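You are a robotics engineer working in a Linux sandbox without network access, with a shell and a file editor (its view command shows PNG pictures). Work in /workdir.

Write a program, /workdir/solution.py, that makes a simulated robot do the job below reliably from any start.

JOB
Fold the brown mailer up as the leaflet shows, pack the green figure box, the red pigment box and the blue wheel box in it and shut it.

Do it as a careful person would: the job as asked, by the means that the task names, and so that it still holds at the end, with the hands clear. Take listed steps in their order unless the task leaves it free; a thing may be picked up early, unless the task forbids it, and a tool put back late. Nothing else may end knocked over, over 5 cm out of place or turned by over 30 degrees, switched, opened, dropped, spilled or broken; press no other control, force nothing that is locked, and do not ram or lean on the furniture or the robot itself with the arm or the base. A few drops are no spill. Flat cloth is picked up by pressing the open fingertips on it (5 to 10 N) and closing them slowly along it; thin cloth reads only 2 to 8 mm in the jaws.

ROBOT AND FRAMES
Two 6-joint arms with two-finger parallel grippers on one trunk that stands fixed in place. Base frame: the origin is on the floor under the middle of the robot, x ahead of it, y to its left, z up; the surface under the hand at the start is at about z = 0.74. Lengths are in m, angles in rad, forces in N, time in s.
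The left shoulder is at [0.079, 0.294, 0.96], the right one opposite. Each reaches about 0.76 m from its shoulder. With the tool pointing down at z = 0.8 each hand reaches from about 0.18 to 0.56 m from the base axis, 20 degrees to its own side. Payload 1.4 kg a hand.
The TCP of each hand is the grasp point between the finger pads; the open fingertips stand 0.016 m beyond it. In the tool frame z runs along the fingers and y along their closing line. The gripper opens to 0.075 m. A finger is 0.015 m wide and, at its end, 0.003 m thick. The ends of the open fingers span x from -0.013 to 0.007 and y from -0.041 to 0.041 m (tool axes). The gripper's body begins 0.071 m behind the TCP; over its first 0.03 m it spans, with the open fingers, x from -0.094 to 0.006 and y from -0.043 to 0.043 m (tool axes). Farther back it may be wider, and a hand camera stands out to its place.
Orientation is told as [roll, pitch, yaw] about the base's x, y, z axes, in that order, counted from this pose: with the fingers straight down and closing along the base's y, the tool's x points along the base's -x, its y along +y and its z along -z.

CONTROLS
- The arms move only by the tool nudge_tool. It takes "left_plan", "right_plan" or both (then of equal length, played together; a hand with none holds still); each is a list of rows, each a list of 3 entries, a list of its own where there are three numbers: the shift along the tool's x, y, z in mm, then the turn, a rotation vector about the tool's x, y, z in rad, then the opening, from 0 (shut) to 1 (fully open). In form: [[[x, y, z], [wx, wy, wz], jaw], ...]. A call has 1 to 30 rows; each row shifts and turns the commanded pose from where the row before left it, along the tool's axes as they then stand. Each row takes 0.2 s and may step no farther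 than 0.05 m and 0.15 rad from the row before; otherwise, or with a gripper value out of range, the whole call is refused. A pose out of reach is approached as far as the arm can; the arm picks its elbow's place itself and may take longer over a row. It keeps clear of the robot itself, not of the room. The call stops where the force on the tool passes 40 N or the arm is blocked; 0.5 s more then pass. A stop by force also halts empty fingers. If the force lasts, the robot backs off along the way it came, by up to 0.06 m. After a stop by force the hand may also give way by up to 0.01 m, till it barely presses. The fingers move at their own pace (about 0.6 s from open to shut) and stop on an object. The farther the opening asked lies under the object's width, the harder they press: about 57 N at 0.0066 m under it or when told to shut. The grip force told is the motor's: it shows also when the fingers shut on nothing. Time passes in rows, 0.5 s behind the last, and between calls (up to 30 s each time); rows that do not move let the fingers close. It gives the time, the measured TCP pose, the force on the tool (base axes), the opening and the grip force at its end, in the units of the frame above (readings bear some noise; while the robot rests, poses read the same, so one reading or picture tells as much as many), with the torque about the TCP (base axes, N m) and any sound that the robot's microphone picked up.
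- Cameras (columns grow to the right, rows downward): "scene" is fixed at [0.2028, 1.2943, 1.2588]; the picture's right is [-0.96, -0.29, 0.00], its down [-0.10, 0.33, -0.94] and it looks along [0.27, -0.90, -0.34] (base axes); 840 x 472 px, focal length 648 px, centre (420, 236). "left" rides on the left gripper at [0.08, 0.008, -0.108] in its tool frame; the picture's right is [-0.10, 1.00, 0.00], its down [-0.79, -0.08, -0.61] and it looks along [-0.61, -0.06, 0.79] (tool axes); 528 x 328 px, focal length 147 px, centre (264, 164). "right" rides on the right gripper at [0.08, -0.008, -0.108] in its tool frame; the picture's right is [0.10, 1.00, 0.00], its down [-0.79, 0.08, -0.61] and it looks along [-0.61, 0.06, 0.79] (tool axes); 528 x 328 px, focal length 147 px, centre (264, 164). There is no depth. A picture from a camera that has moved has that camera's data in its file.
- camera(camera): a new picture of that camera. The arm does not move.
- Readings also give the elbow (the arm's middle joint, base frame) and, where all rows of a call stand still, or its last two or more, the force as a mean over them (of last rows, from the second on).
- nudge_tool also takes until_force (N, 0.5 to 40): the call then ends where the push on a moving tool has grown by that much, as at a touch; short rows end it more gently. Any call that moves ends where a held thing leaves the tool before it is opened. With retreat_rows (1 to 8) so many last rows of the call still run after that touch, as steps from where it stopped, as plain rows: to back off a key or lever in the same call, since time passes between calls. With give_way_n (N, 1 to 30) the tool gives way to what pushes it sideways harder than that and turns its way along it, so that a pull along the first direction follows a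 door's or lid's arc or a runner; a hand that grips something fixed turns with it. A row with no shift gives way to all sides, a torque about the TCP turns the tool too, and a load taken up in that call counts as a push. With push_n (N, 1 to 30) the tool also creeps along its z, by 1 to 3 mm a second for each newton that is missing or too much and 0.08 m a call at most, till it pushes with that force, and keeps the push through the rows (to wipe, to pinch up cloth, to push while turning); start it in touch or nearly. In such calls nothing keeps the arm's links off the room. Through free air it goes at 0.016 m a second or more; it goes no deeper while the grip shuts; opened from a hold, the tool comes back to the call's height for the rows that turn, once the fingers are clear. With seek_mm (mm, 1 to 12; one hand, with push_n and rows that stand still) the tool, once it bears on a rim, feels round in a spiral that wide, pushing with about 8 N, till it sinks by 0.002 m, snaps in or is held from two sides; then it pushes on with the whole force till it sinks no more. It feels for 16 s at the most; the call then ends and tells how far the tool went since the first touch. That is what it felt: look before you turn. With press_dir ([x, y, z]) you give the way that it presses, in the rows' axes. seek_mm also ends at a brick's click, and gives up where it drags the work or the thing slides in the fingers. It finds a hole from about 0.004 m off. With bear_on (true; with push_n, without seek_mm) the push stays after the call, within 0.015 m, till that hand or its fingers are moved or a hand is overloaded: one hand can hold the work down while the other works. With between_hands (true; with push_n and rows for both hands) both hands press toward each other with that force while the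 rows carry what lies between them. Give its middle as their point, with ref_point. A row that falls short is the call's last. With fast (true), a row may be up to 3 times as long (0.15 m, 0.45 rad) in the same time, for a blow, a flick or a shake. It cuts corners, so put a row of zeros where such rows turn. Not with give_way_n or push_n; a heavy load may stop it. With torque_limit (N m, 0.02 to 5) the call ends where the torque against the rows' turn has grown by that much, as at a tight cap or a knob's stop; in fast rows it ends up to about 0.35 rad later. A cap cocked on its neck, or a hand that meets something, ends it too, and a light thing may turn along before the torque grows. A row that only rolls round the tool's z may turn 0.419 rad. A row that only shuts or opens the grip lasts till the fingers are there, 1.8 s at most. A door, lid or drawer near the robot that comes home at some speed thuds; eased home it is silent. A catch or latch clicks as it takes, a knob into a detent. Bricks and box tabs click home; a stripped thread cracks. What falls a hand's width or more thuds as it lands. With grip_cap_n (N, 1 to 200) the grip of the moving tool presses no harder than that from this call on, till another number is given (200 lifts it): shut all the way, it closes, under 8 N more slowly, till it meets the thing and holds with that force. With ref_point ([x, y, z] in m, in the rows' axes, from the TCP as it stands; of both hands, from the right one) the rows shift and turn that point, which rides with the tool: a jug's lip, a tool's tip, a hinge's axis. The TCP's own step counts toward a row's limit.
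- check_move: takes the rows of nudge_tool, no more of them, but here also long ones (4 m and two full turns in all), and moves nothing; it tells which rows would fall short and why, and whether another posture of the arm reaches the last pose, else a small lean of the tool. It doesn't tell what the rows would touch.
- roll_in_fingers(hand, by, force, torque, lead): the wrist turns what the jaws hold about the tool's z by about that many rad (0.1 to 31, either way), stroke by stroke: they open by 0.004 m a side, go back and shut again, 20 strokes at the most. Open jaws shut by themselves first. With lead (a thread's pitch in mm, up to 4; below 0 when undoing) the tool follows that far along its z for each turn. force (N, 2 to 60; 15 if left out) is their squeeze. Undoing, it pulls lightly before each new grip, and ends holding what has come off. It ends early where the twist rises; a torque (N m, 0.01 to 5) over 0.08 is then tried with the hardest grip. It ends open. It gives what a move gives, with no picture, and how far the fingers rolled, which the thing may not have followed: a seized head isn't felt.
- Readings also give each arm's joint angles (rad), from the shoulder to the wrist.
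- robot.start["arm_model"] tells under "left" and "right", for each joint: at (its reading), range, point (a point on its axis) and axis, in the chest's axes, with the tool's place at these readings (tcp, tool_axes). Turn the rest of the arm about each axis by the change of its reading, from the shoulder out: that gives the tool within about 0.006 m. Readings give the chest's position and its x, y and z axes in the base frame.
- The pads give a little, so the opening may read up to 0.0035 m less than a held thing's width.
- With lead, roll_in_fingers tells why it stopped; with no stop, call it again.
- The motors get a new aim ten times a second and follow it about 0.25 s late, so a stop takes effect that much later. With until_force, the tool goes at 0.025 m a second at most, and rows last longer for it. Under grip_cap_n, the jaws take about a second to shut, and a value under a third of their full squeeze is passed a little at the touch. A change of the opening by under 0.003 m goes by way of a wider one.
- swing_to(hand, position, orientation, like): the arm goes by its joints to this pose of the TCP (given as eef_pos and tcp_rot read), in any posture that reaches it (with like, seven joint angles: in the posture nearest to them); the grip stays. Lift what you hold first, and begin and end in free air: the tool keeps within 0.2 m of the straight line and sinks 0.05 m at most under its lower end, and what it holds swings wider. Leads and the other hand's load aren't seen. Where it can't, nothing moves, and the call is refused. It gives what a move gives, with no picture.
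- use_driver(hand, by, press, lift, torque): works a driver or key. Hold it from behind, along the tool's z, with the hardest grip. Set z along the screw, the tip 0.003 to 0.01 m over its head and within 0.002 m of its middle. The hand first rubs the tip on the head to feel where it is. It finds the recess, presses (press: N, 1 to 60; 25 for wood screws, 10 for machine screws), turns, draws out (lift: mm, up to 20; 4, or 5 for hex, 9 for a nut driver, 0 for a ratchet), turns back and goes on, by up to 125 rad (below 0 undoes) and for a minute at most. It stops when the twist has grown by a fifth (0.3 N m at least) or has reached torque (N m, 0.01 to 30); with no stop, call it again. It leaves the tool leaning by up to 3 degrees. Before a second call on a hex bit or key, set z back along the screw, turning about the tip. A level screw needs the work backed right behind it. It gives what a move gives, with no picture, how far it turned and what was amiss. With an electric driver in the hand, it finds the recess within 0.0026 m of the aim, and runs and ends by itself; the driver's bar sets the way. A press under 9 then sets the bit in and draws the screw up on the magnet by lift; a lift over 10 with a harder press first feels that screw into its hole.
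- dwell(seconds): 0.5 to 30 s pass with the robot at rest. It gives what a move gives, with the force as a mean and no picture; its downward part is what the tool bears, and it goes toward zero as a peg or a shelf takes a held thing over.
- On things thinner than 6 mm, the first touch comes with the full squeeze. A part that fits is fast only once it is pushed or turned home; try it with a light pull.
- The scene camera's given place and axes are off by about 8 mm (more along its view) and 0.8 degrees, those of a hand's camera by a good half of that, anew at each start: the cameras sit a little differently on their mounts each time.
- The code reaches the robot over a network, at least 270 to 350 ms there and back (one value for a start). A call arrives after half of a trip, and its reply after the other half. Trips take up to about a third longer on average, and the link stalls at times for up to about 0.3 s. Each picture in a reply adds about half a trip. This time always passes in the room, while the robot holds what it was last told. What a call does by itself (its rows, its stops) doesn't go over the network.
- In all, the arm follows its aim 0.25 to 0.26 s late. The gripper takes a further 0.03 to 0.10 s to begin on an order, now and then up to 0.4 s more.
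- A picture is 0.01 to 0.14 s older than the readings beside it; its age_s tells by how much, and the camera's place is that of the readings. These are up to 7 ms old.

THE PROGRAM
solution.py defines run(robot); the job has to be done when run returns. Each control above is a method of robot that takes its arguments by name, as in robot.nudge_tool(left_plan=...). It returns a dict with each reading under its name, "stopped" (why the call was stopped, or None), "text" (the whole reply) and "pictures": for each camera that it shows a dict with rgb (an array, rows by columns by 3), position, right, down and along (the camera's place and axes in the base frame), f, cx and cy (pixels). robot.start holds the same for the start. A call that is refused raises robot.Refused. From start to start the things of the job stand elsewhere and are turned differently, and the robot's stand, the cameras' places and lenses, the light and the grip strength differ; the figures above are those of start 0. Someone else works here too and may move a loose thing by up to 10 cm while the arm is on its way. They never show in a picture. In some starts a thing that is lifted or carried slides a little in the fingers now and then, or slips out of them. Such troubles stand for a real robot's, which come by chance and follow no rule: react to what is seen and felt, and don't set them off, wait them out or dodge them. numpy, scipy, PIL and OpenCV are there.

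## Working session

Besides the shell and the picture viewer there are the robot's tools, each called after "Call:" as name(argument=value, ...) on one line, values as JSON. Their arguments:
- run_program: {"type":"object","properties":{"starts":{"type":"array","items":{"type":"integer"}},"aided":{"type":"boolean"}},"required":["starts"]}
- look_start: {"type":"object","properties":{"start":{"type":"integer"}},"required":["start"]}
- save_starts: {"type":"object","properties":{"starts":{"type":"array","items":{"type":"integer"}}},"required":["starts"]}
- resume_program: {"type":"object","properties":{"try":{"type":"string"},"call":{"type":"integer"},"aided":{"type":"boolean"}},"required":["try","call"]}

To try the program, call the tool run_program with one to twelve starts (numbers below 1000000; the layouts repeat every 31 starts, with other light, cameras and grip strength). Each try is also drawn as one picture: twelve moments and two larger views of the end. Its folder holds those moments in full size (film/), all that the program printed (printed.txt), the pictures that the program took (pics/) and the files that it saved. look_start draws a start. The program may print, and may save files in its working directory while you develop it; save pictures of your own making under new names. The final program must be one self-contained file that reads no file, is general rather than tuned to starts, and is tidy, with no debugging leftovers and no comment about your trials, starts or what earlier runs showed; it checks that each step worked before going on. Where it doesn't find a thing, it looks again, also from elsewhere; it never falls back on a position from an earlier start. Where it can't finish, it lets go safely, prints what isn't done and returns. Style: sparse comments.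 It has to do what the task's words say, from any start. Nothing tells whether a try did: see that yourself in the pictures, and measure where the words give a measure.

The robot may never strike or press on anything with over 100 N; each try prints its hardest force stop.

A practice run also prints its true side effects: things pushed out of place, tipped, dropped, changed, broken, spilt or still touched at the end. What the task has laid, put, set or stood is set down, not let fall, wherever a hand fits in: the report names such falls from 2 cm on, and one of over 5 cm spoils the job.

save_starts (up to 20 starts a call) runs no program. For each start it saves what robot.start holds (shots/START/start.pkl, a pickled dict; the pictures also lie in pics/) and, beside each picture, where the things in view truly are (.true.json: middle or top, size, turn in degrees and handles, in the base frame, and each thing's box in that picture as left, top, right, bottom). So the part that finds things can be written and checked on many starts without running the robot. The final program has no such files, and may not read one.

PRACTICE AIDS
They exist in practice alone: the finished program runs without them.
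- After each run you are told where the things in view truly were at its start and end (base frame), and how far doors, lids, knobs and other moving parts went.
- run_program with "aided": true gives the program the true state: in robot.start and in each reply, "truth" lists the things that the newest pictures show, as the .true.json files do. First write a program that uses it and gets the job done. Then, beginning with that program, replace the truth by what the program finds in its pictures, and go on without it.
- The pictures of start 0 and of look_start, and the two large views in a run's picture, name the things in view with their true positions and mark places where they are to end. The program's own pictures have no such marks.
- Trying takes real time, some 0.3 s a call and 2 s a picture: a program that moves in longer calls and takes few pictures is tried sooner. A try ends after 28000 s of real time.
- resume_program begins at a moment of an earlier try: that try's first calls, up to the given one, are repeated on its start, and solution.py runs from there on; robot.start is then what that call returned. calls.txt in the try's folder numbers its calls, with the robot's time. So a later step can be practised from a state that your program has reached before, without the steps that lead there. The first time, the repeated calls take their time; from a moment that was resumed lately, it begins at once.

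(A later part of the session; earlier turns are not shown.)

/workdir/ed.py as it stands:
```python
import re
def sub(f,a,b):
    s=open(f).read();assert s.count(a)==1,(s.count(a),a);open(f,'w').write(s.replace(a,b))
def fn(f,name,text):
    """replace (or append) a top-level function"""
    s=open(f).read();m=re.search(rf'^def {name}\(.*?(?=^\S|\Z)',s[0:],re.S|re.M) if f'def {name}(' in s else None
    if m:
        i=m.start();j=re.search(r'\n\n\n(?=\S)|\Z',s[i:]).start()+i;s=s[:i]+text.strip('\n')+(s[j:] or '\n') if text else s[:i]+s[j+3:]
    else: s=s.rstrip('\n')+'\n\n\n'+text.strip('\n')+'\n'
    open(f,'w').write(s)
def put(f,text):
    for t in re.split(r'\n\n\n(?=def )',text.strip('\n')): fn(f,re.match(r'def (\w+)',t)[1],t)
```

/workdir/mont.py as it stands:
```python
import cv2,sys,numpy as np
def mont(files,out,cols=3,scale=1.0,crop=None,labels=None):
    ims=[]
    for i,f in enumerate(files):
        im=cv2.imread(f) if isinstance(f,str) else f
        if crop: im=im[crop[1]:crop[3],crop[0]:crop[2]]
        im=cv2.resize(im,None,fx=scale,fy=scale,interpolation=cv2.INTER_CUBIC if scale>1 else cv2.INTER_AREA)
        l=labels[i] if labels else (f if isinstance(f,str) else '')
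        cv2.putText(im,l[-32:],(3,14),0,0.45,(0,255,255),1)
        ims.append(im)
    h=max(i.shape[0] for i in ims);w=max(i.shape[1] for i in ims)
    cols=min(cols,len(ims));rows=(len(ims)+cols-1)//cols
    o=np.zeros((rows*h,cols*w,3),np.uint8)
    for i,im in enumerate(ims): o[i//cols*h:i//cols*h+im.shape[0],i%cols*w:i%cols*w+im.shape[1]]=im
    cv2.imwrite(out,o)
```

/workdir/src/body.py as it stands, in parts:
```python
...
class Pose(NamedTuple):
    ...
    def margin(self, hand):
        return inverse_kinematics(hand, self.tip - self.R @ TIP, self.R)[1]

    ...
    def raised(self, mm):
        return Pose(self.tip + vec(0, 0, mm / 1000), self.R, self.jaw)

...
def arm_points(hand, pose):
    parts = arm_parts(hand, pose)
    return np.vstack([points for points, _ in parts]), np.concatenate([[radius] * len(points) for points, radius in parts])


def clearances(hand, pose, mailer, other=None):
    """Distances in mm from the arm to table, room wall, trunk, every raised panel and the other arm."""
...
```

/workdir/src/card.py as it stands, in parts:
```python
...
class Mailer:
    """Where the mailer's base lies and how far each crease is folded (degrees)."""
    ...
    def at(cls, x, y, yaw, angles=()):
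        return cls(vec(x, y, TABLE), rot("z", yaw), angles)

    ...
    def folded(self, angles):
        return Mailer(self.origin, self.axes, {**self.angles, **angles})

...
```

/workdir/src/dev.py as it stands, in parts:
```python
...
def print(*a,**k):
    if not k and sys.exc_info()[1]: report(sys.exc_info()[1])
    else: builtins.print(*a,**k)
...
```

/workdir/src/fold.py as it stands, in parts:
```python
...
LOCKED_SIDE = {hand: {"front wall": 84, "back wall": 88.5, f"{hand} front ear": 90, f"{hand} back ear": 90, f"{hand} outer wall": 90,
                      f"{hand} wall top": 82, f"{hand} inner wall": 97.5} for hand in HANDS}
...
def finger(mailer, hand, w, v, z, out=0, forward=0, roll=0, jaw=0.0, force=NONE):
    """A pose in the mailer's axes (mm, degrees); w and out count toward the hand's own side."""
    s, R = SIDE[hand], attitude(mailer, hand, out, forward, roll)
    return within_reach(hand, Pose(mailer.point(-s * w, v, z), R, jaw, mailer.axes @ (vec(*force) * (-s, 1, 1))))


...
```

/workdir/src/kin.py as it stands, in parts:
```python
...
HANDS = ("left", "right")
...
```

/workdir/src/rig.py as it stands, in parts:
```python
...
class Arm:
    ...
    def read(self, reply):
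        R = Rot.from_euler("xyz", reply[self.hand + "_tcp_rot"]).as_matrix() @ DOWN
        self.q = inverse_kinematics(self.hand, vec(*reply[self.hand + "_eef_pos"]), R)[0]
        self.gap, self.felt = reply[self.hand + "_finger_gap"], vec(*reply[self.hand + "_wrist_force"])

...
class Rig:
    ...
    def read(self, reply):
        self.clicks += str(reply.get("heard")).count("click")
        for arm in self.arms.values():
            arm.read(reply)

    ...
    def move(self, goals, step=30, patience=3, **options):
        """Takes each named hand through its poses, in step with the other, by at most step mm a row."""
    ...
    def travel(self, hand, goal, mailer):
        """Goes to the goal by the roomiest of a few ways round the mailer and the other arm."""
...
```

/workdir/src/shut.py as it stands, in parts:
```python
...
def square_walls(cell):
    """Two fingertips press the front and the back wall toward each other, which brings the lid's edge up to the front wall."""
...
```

```bash
cd /workdir && python - <<'E'
exec(open('lib.py').read())
ang={**LOCKED_SIDE['left'],**LOCKED_SIDE['right'],'lid':90,'tuck flap':90,'left lid wing':90,'right lid wing':90}
for place in ((0.41,0,-90),(0.39,0,-85),(0.39,0.02,-98)):
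  M=Mailer.at(*place,ang)
  L=finger(M,'left',0,67,60,36,2)
  print(place,'left',round(L.margin('left'),2),{k:round(v) for k,v in clearances('left',L,M).items() if v<30})
  for out,fw,roll in ((36,42,0),(36,15,0),(36,5,0),(25,10,0),(30,10,40),(30,10,-40),(30,15,80),(30,15,-80)):
    o=[]
    for gap in (26,0):
        P=finger(M,'right',0,-72-gap,62,out,fw,roll)
        o.append((round(P.margin('right'),2),{k:round(v) for k,v in clearances('right',P,M,arm_points('left',L)).items() if k in('trunk','front wall','other arm')}))
    print(' ',out,fw,roll,o)
E
```

```text
(0.41, 0, -90) left 0.89 {'back wall': 2, 'lid': 1, 'left lid wing': 25, 'left wall top': 27, 'left inner wall': 27}
  36 42 0 [(np.float64(0.4), {'trunk': -1, 'front wall': 25, 'other arm': 80}), (np.float64(0.47), {'trunk': 25, 'front wall': 0, 'other arm': 66})]
  36 15 0 [(np.float64(0.7), {'trunk': 40, 'front wall': 13, 'other arm': 51}), (np.float64(0.8), {'trunk': 66, 'front wall': 1, 'other arm': 47})]
  36 5 0 [(np.float64(0.87), {'trunk': 60, 'front wall': 7, 'other arm': 43}), (np.float64(0.98), {'trunk': 86, 'front wall': 1, 'other arm': 38})]
  25 10 0 [(np.float64(0.93), {'trunk': 50, 'front wall': 13, 'other arm': 28}), (np.float64(1.03), {'trunk': 76, 'front wall': 1, 'other arm': 26})]
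  30 10 40 [(np.float64(0.91), {'trunk': 62, 'front wall': 16, 'other arm': 12}), (np.float64(1.01), {'trunk': 88, 'front wall': 0, 'other arm': -1})]
  30 10 -40 [(np.float64(0.62), {'trunk': 62, 'front wall': 11, 'other arm': 63}), (np.float64(0.66), {'trunk': 88, 'front wall': 0, 'other arm': 51})]
  30 15 80 [(np.float64(0.81), {'trunk': 84, 'front wall': 25, 'other arm': 15}), (np.float64(0.89), {'trunk': 94, 'front wall': 1, 'other arm': 3})]
  30 15 -80 [(np.float64(-0.82), {'trunk': 0, 'front wall': 5, 'other arm': 107}), (np.float64(-0.72), {'trunk': 21, 'front wall': 0, 'other arm': 94})]
(0.39, 0, -85) left 1.01 {'back wall': 2, 'lid': 1, 'left lid wing': 25, 'left wall top': 27, 'left inner wall': 27}
  36 42 0 [(np.float64(0.32), {'trunk': -19, 'front wall': 25, 'other arm': 80}), (np.float64(0.39), {'trunk': 7, 'front wall': 0, 'other arm': 66})]
  36 15 0 [(np.float64(0.65), {'trunk': 25, 'front wall': 13, 'other arm': 51}), (np.float64(0.76), {'trunk': 51, 'front wall': 1, 'other arm': 47})]
  36 5 0 [(np.float64(0.83), {'trunk': 46, 'front wall': 7, 'other arm': 43}), (np.float64(0.94), {'trunk': 72, 'front wall': 1, 'other arm': 38})]
  25 10 0 [(np.float64(0.87), {'trunk': 33, 'front wall': 13, 'other arm': 28}), (np.float64(0.97), {'trunk': 59, 'front wall': 1, 'other arm': 26})]
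  30 10 40 [(np.float64(0.85), {'trunk': 52, 'front wall': 16, 'other arm': 12}), (np.float64(0.95), {'trunk': 78, 'front wall': 0, 'other arm': -1})]
  30 10 -40 [(np.float64(0.7), {'trunk': 44, 'front wall': 11, 'other arm': 63}), (np.float64(0.74), {'trunk': 70, 'front wall': 0, 'other arm': 51})]
  30 15 80 [(np.float64(0.73), {'trunk': 74, 'front wall': 25, 'other arm': 15}), (np.float64(0.82), {'trunk': 89, 'front wall': 1, 'other arm': 3})]
  30 15 -80 [(np.float64(-0.89), {'trunk': -10, 'front wall': 7, 'other arm': 107}), (np.float64(-0.77), {'trunk': 11, 'front wall': 0, 'other arm': 94})]
(0.39, 0.02, -98) left 0.8 {'back wall': 2, 'lid': 1, 'left lid wing': 25, 'left wall top': 27, 'left inner wall': 27}
  36 42 0 [(np.float64(0.51), {'trunk': -24, 'front wall': 25, 'other arm': 80}), (np.float64(0.54), {'trunk': 1, 'front wall': 0, 'other arm': 66})]
  36 15 0 [(np.float64(0.68), {'trunk': 10, 'front wall': 13, 'other arm': 51}), (np.float64(0.75), {'trunk': 36, 'front wall': 1, 'other arm': 47})]
  36 5 0 [(np.float64(0.8), {'trunk': 30, 'front wall': 7, 'other arm': 43}), (np.float64(0.89), {'trunk': 55, 'front wall': 1, 'other arm': 38})]
  25 10 0 [(np.float64(0.92), {'trunk': 23, 'front wall': 13, 'other arm': 28}), (np.float64(1.0), {'trunk': 48, 'front wall': 1, 'other arm': 26})]
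  30 10 40 [(np.float64(0.92), {'trunk': 29, 'front wall': 16, 'other arm': 12}), (np.float64(0.99), {'trunk': 55, 'front wall': 0, 'other arm': -1})]
  30 10 -40 [(np.float64(0.35), {'trunk': 41, 'front wall': 11, 'other arm': 63}), (np.float64(0.4), {'trunk': 67, 'front wall': 0, 'other arm': 51})]
  30 15 80 [(np.float64(0.88), {'trunk': 62, 'front wall': 25, 'other arm': 15}), (np.float64(0.94), {'trunk': 83, 'front wall': 1, 'other arm': 3})]
  30 15 -80 [(np.float64(-0.81), {'trunk': -19, 'front wall': 4, 'other arm': 107}), (np.float64(-0.74), {'trunk': 0, 'front wall': 0, 'other arm': 94})]
```

```bash
cd /workdir && python - <<'E'
from ed import *
fn('src/shut.py','square_walls','''def square_walls(cell):
    """Two fingertips press the front and the back wall toward each other, which brings the lid's edge up to the front wall."""
    def outside(hand, gap, push=0.0):
        way, v, forward = {"left": (1, 67, 2), "right": (-1, 72, 14)}[hand]
        return finger(cell.mailer, hand, 0, way * (v + gap), 60, 36, forward, force=(0, -way * push, 0))

    for hand in HANDS:
        cell.travel(hand, outside(hand, 22).raised(40), cell.mailer)
    stages = ((22, 0), (6, 0), (0, 3), (0, 6), (0, 6), (0, 6), (6, 0), (22, 0))
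    cell.move({hand: [outside(hand, *stage) for stage in stages] + [outside(hand, 22).raised(50)] for hand in HANDS}, step=8)
''')
E
./x 'chain(c,7,10)' -r 127_start137:7 -s square_walls
```

```text
resume 127_start137 323
```

Call:
resume_program(try="127_start137", call=323, aided=true)

```text
start 137: the program ran to its end; ended at 1127 s after 150 calls; force stops 0; side effects: none; picture: runs/130_start137/film.png
truly, at the start (base frame, m): brown mailer middle [0.357, 0.067, 0.741], turned -85.0 degrees; green figure box middle [0.551, -0.179, 0.748], turned 102.0 degrees; brown mailer inside top [0.361, 0.068, 0.743], turned -85.0 degrees; red pigment box middle [0.419, -0.333, 0.748], turned -78.0 degrees; blue wheel box middle [0.527, -0.309, 0.748], turned 80.0 degrees; brown mailer front wall middle [0.259, 0.059, 0.741], turned to 0.0 degrees (shut 90.0, open 0.0); brown mailer left outer wall middle [0.345, 0.207, 0.741], turned to 0.0 degrees (shut 90.0, open 0.0); brown mailer left front ear middle [0.25, 0.187, 0.741], turned to -0.0 degrees (shut 90.0, open 0.0); brown mailer back wall middle [0.454, 0.075, 0.741], turned to -0.0 degrees (shut 90.0, open 0.0); brown mailer right front ear middle [0.27, -0.068, 0.741], turned to -0.0 degrees (shut 90.0, open 0.0); brown mailer right outer wall middle [0.368, -0.072, 0.741], turned to 0.0 degrees (shut 90.0, open 0.0); brown mailer left wall top middle [0.342, 0.247, 0.741], turned to 0.0 degrees (shut 90.0, open 0.0); brown mailer left back ear middle [0.443, 0.202, 0.741], turned to 0.0 degrees (shut 90.0, open 0.0); brown mailer right inner wall middle [0.374, -0.151, 0.741], turned to 0.0 degrees (shut 90.0, open 0.0); brown mailer right back ear middle [0.463, -0.052, 0.741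], turned to 0.0 degrees (shut 90.0, open 0.0); brown mailer right wall top middle [0.371, -0.112, 0.741], turned to 0.0 degrees (shut 90.0, open 0.0)
truly, at the end (base frame, m): brown mailer right wall top middle [0.422, -0.099, 0.815], turned to 83.9 degrees (shut 90.0, open 0.0); brown mailer right outer wall middle [0.422, -0.103, 0.778], turned to 89.7 degrees (shut 90.0, open 0.0); brown mailer right inner wall middle [0.422, -0.096, 0.779], turned to 95.5 degrees (shut 90.0, open 0.0); brown mailer left wall top middle [0.418, 0.101, 0.815], turned to 83.4 degrees (shut 90.0, open 0.0); brown mailer lid middle [0.42, 0.001, 0.812], turned to 91.3 degrees (shut 90.0, open 0.0); brown mailer left outer wall middle [0.417, 0.104, 0.778], turned to 89.7 degrees (shut 90.0, open 0.0); brown mailer left lid wing middle [0.419, 0.093, 0.785], turned to 89.2 degrees (shut 90.0, open 0.0); brown mailer left inner wall middle [0.418, 0.097, 0.779], turned to 96.0 degrees (shut 90.0, open 0.0); brown mailer front wall middle [0.358, -0.001, 0.778], turned to 89.5 degrees (shut 90.0, open 0.0)
truly, parts that move: brown mailer front wall turns from 90 (shut) to 0 (open) degrees: 0 at the start, 0 to 89.5 on the way, 89.5 at the end; brown mailer left outer wall turns from 90 (shut) to 0 (open) degrees: 0 at the start, 0 to 90.1 on the way, 89.7 at the end; brown mailer left front ear turns from 90 (shut) to 0 (open) degrees: -0 at the start, -0 to 89.7 on the way, 89.6 at the end; brown mailer back wall turns from 90 (shut) to 0 (open) degrees: -0 at the start, -0 to 90.9 on the way, 90.9 at the end; brown mailer right front ear turns from 90 (shut) to 0 (open) degrees: -0 at the start, -0 to 89.6 on the way, 89.6 at the end; brown mailer right outer wall turns from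 90 (shut) to 0 (open) degrees: 0 at the start, 0 to 89.7 on the way, 89.7 at the end; brown mailer left wall top turns from 90 (shut) to 0 (open) degrees: 0 at the start, 0 to 84.9 on the way, 83.4 at the end; brown mailer left back ear turns from 90 (shut) to 0 (open) degrees: 0 at the start, 0 to 89.7 on the way, 89.5 at the end
```

```bash
cd /workdir && ./lg 26 130 | cut -c1-220
```

```text
# runs/130_start137
 est-true -1.2,3.6,-0.6 l-6 tf+6 s0.61
tuck_in L-0,52,124 e-0,7,-1 F0,1,1 
tuck_in L-0,48,120 e-0,6,-3 F-1,3,1 R2,-35,142 e2,-7,-9 F1,-3,1 l:36
tuck_in L0,48,120 e0,12,-1 F0,6,3 R1,-36,139 e1,1,1 F1,-2,1 
tuck_in L1,41,117 e1,11,0 F0,4,3 R-0,-44,129 e-0,0,3 F2,-1,2 l:42
tuck_in L2,33,114 e2,7,2 F0,5,3 R-0,-53,112 e-0,-3,-1 F1,-3,1 bw:86 l:51
tuck_in L3,25,111 e3,4,4 F-1,2,4 R0,-57,96 e0,-3,-2 F0,-2,2 l:59
tuck_in L4,17,108 e4,-0,6 F-0,3,4 R-0,-58,82 e-0,-2,-2 F0,-2,-0 l:65
 est-true -3.1,2.8,-0.3 tf+5 s0.64
tuck_in L-2,-5,77 e-2,-17,-12 F-1,2,6 R0,-73,101 e0,-3,-1 F-0,1,-0 l:95 tf:84 M:409,-1,-90,0 GRE:398,-15,751,88,0 RED:397,-18,767,88,0 BLU:396,-16,783,-91,0
shut_lid L-3,-5,75 e-3,-15,-4 F-3,-1,12 R0,-72,142 e0,-2,-0 F0,-0,0 
lift_off L2,9,117 e2,-1,-2 F0,-1,-0 
square_walls L2,90,60 e2,1,0 F1,1,-0 R1,-97,57 e1,-3,-3 F-1,0,1 
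square_walls L-1,73,56 e-1,0,-4 F1,2,-1 R0,-87,57 e0,-9,-3 F0,-2,-1 M:418,0,-90,0 GRE:407,-14,751,88,0 RED:407,-17,767,88,0 BLU:405,-16,783,-91,0
square_walls L-2,69,56 e-2,2,-4 F-1,2,-1 R1,-79,56 e1,-7,-4 F1,-4,1 fw:89 bw:90 l:92 tf:88 BLU:407,-15,783,-91,0
square_walls L-1,69,57 e-1,2,-3 F-1,2,-2 R3,-78,56 e3,-6,-4 F0,-7,1 M:420,1,-89,0 GRE:409,-13,751,89,0
square_walls L-1,69,57 e-1,2,-3 F-2,5,-0 R3,-78,56 e3,-6,-4 F2,-7,-1 
square_walls L-1,69,57 e-1,2,-3 F-1,4,-0 R3,-78,56 e3,-6,-4 F2,-7,-0 
square_walls L-1,76,59 e-1,3,-1 F0,2,1 R1,-81,59 e1,-3,-1 F-1,1,-1 
square_walls L1,89,60 e1,0,-0 F-1,-4,1 R1,-97,58 e1,-3,-2 F-1,1,-0 
square_walls L0,90,105 e0,1,-5 F0,-0,-1 R1,-96,108 e1,-2,-2 F0,-1,-1 
 est-true -5.8,6.9,-0.5 fw-5 llw-12 s0.68
 est-true -5.1,1.9,-0.1 fw-5 llw-13 rlw-12 s0.68
## 9 420,1,-89 fw:90 bw:91 l:91 tf:88
== 10 473 t1126.8
== end 473 t1126.8
```

```bash
cd /workdir && python - <<'E'
from ed import *
sub('src/shut.py','''raised(50)] for hand in HANDS}, step=8)
''','''raised(50)] for hand in HANDS}, step=8)
    cell.mailer = cell.mailer.folded({"front wall": 89, "back wall": 90})
''')
E
cp -r src bak/src_130
for s in 135 136 139; do echo "--- $s"; awk '/^== roll_sider /,/^## 5/' runs/127_start$s/log.txt | cut -c1-200 | head -32; done
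```

```text
--- 135
== roll_sider 253 t565.2
 est-true -4.3,10.7,1.7 lwt+6 s0.91
roll_side R92,19,34 e-2,-3,4 F0,-4,7 g32 row:90 rwt:67 riw:88 rlw:10
seat_tabs R92,20,35 e-2,-2,-0 F1,1,0 g31 
seat_tabs R91,23,37 e-3,1,7 F2,-3,23 g31 rwt:71 riw:85
seat_tabs R92,21,35 e-1,-1,2 F-0,-0,-0 g31 
seat_tabs R101,19,34 e2,-3,-1 F-0,0,-4 g8.6 rfe:90 rwt:76 riw:105
seat_tabs R100,22,37 e1,0,2 F-1,-1,16 g8.6 
 TXT heard: click, click
seat_tabs R101,23,36 e1,1,1 F-0,0,17 g9.2 rwt:80 riw:100
seat_tabs R100,23,35 e0,1,-0 F-1,1,16 g14 rwt:90 riw:90
roll_side R101,21,33 e1,-1,-2 F-1,1,5 g14 
carry_to L-98,48,27 e-4,4,2 F0,3,-2 g2 bw:84 lbe:98 M:466,49,-90,0
release L-86,-15,77 e-1,1,-0 F1,1,0 g34 fw:84 low:0 lbe:72
release R100,-33,80 e0,-0,1 F-0,1,-1 g33 
## 5 466,49,-90 fw:84 bw:84 lbe:72 rfe:90 rbe:90 rlw:9 row:90 rwt:90 riw:90
--- 136
== roll_sider 319 t708.9
 est-true -1.3,-5.6,-1.2 s0.93
 TXT right hand out of reach, approached as far as the arm can: row 13 (row 13: the arm would meet the other arm; short by 0.005 m and 0.052 rad)
roll_side L-88,48,22 e-4,-3,-3 F1,-5,21 g2.4 R93,15,29 e-1,-7,-0 F3,-4,7 g31 row:90 rwt:98 riw:59
roll_side R93,15,29 e-1,-7,-0 F3,-4,7 g31 
seat_tabs R93,15,30 e-1,-7,-5 F-1,0,2 g31 
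seat_tabs R88,19,33 e-5,-3,4 F2,-7,23 g31 
seat_tabs R92,17,33 e-2,-5,-0 F-1,-2,0 g31 
seat_tabs R94,17,33 e-6,-5,-3 F3,-2,-1 g22 rwt:95 riw:68
seat_tabs R91,19,35 e-8,-3,-1 F3,-4,17 g21 rwt:92 riw:72
seat_tabs R92,20,34 e-7,-2,-1 F-0,-3,16 g22 
seat_tabs R92,20,34 e-7,-2,-1 F3,-4,20 g20 rwt:85 riw:81
seat_tabs R92,19,33 e-2,-3,-2 F-1,-0,0 g31 rwt:90 riw:66
seat_tabs R89,21,34 e-5,-1,4 F1,-5,22 g31 
seat_tabs R92,20,33 e-1,-2,-0 F-1,-2,3 g31 
seat_tabs R100,19,36 e1,-3,-4 F-2,3,-4 g8.4 rwt:70 riw:110
seat_tabs R97,21,37 e-2,-1,-2 F-2,1,13 g8.4 
 TXT heard: click, click
seat_tabs R97,22,36 e-2,-0,-4 F-0,1,12 g9.6 rwt:80 riw:100
seat_tabs R97,20,34 e-3,-2,-5 F-2,1,14 g14 rwt:89 riw:90
roll_side R98,19,34 e-1,-3,-6 F-1,1,7 g14 M:457,73,-83,0
carry_to L-96,49,22 e-7,2,-3 F-0,-5,10 g2 lbe:98 bw:84
release L-99,-36,43 e-17,-23,-35 F0,1,-0 g34 lbe:72 low:0 M:453,75,-81,0
 TXT left hand out of reach, approached as far as the arm can: row 17 (row 17: joint 4 at its end (1 is at the shoulder); short by 0.015 m and 0.052 rad)
unhook_front L-241,-71,239 e-0,-1,-2 F1,0,0 R101,17,30 e2,-5,-9 F-2,2,11 g14 M:455,74,-82,1
release R113,-53,57 e13,-21,-26 F-0,1,-0 g33 M:438,56,-85,0
## 5 438,56,-85 fw:84 bw:84 lbe:72 rfe:90 rbe:90 row:90 rwt:90 riw:90
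--- 139
== roll_sider 243 t540.7
 est-true 0.5,8.2,1.1 s0.89
roll_side R89,21,34 e-5,-1,4 F1,-4,6 g31 row:90 riw:90 rwt:66 rlw:9
seat_tabs R89,21,34 e-5,-1,-0 F-1,-0,-0 g31 
seat_tabs R86,24,39 e-8,2,9 F2,-5,23 g31 riw:87 rwt:69
seat_tabs R89,22,35 e-5,0,2 F-1,-0,0 g31 
seat_tabs R98,22,35 e-1,0,-1 F-1,1,0 g8.5 riw:111
seat_tabs R95,25,39 e-4,3,3 F-1,0,16 g8.5 
seat_tabs R95,25,38 e-4,3,3 F-2,-0,16 g9.2 
seat_tabs R94,24,39 e-5,2,3 F1,-2,18 g14 
seat_tabs R91,23,35 e-2,1,-0 F1,-2,5 g31 riw:91 rwt:65
seat_tabs R86,25,38 e-8,3,8 F-1,-6,23 g31 riw:78 rwt:77
seat_tabs R90,24,34 e-4,2,2 F-0,-1,2 g31 
seat_tabs R98,21,35 e-2,-1,-4 F-2,3,1 g8.5 riw:111 rwt:69 M:457,61,-87,0
seat_tabs R96,24,39 e-4,2,-0 F-3,1,14 g8.5 
seat_tabs R96,24,38 e-4,2,-1 F-1,0,15 g9.2 
seat_tabs R94,23,38 e-6,1,-1 F-1,0,15 g14 riw:102 rwt:72
seat_tabs R90,23,35 e-4,1,-0 F-0,-2,1 g31 riw:85
seat_tabs R86,25,38 e-8,3,8 F-1,-5,22 g31 riw:78 rwt:77
seat_tabs R90,24,34 e-4,2,2 F-0,-2,2 g31 
seat_tabs R98,23,34 e-2,1,1 F-1,2,-0 g8.5 riw:111 rwt:69 rlw:5
seat_tabs R95,26,38 e-4,4,5 F-1,-1,22 g8.5 
seat_tabs R95,26,38 e-4,4,4 F-2,-2,19 g9.2 riw:104 rwt:76
 TXT heard: click, click
seat_tabs R94,26,37 e-5,4,3 F-1,-1,20 g14 riw:90 rwt:90
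roll_side R95,26,35 e-4,4,2 F1,-2,11 g14 
 TXT left hand out of reach, approached as far as the arm can: row 2 (row 2: the arm would meet the other arm; short by 0.006 m and 0.017 rad)
carry_to L-99,45,23 e-4,2,-2 F-1,-1,6 g2 R97,22,33 e-3,0,-1 F-3,1,16 g14 bw:84 lbe:96
carry_to L-99,45,23 e-4,2,-2 F-1,-1,6 g2 
release L-103,-40,51 e-15,-22,-25 F0,2,-1 g34 fw:84 low:-0 lbe:72 M:453,62,-84,2
 TXT left hand out of reach, approached as far as the arm can: row 19 (row 19: joint 4 at its end (1 is at the shoulder); short by 0.014 m and 0.052 rad)
 TXT stopped in row 4 (right hand): the arm was blocked (hand on something outside); the commanded pose is now the measured one
```

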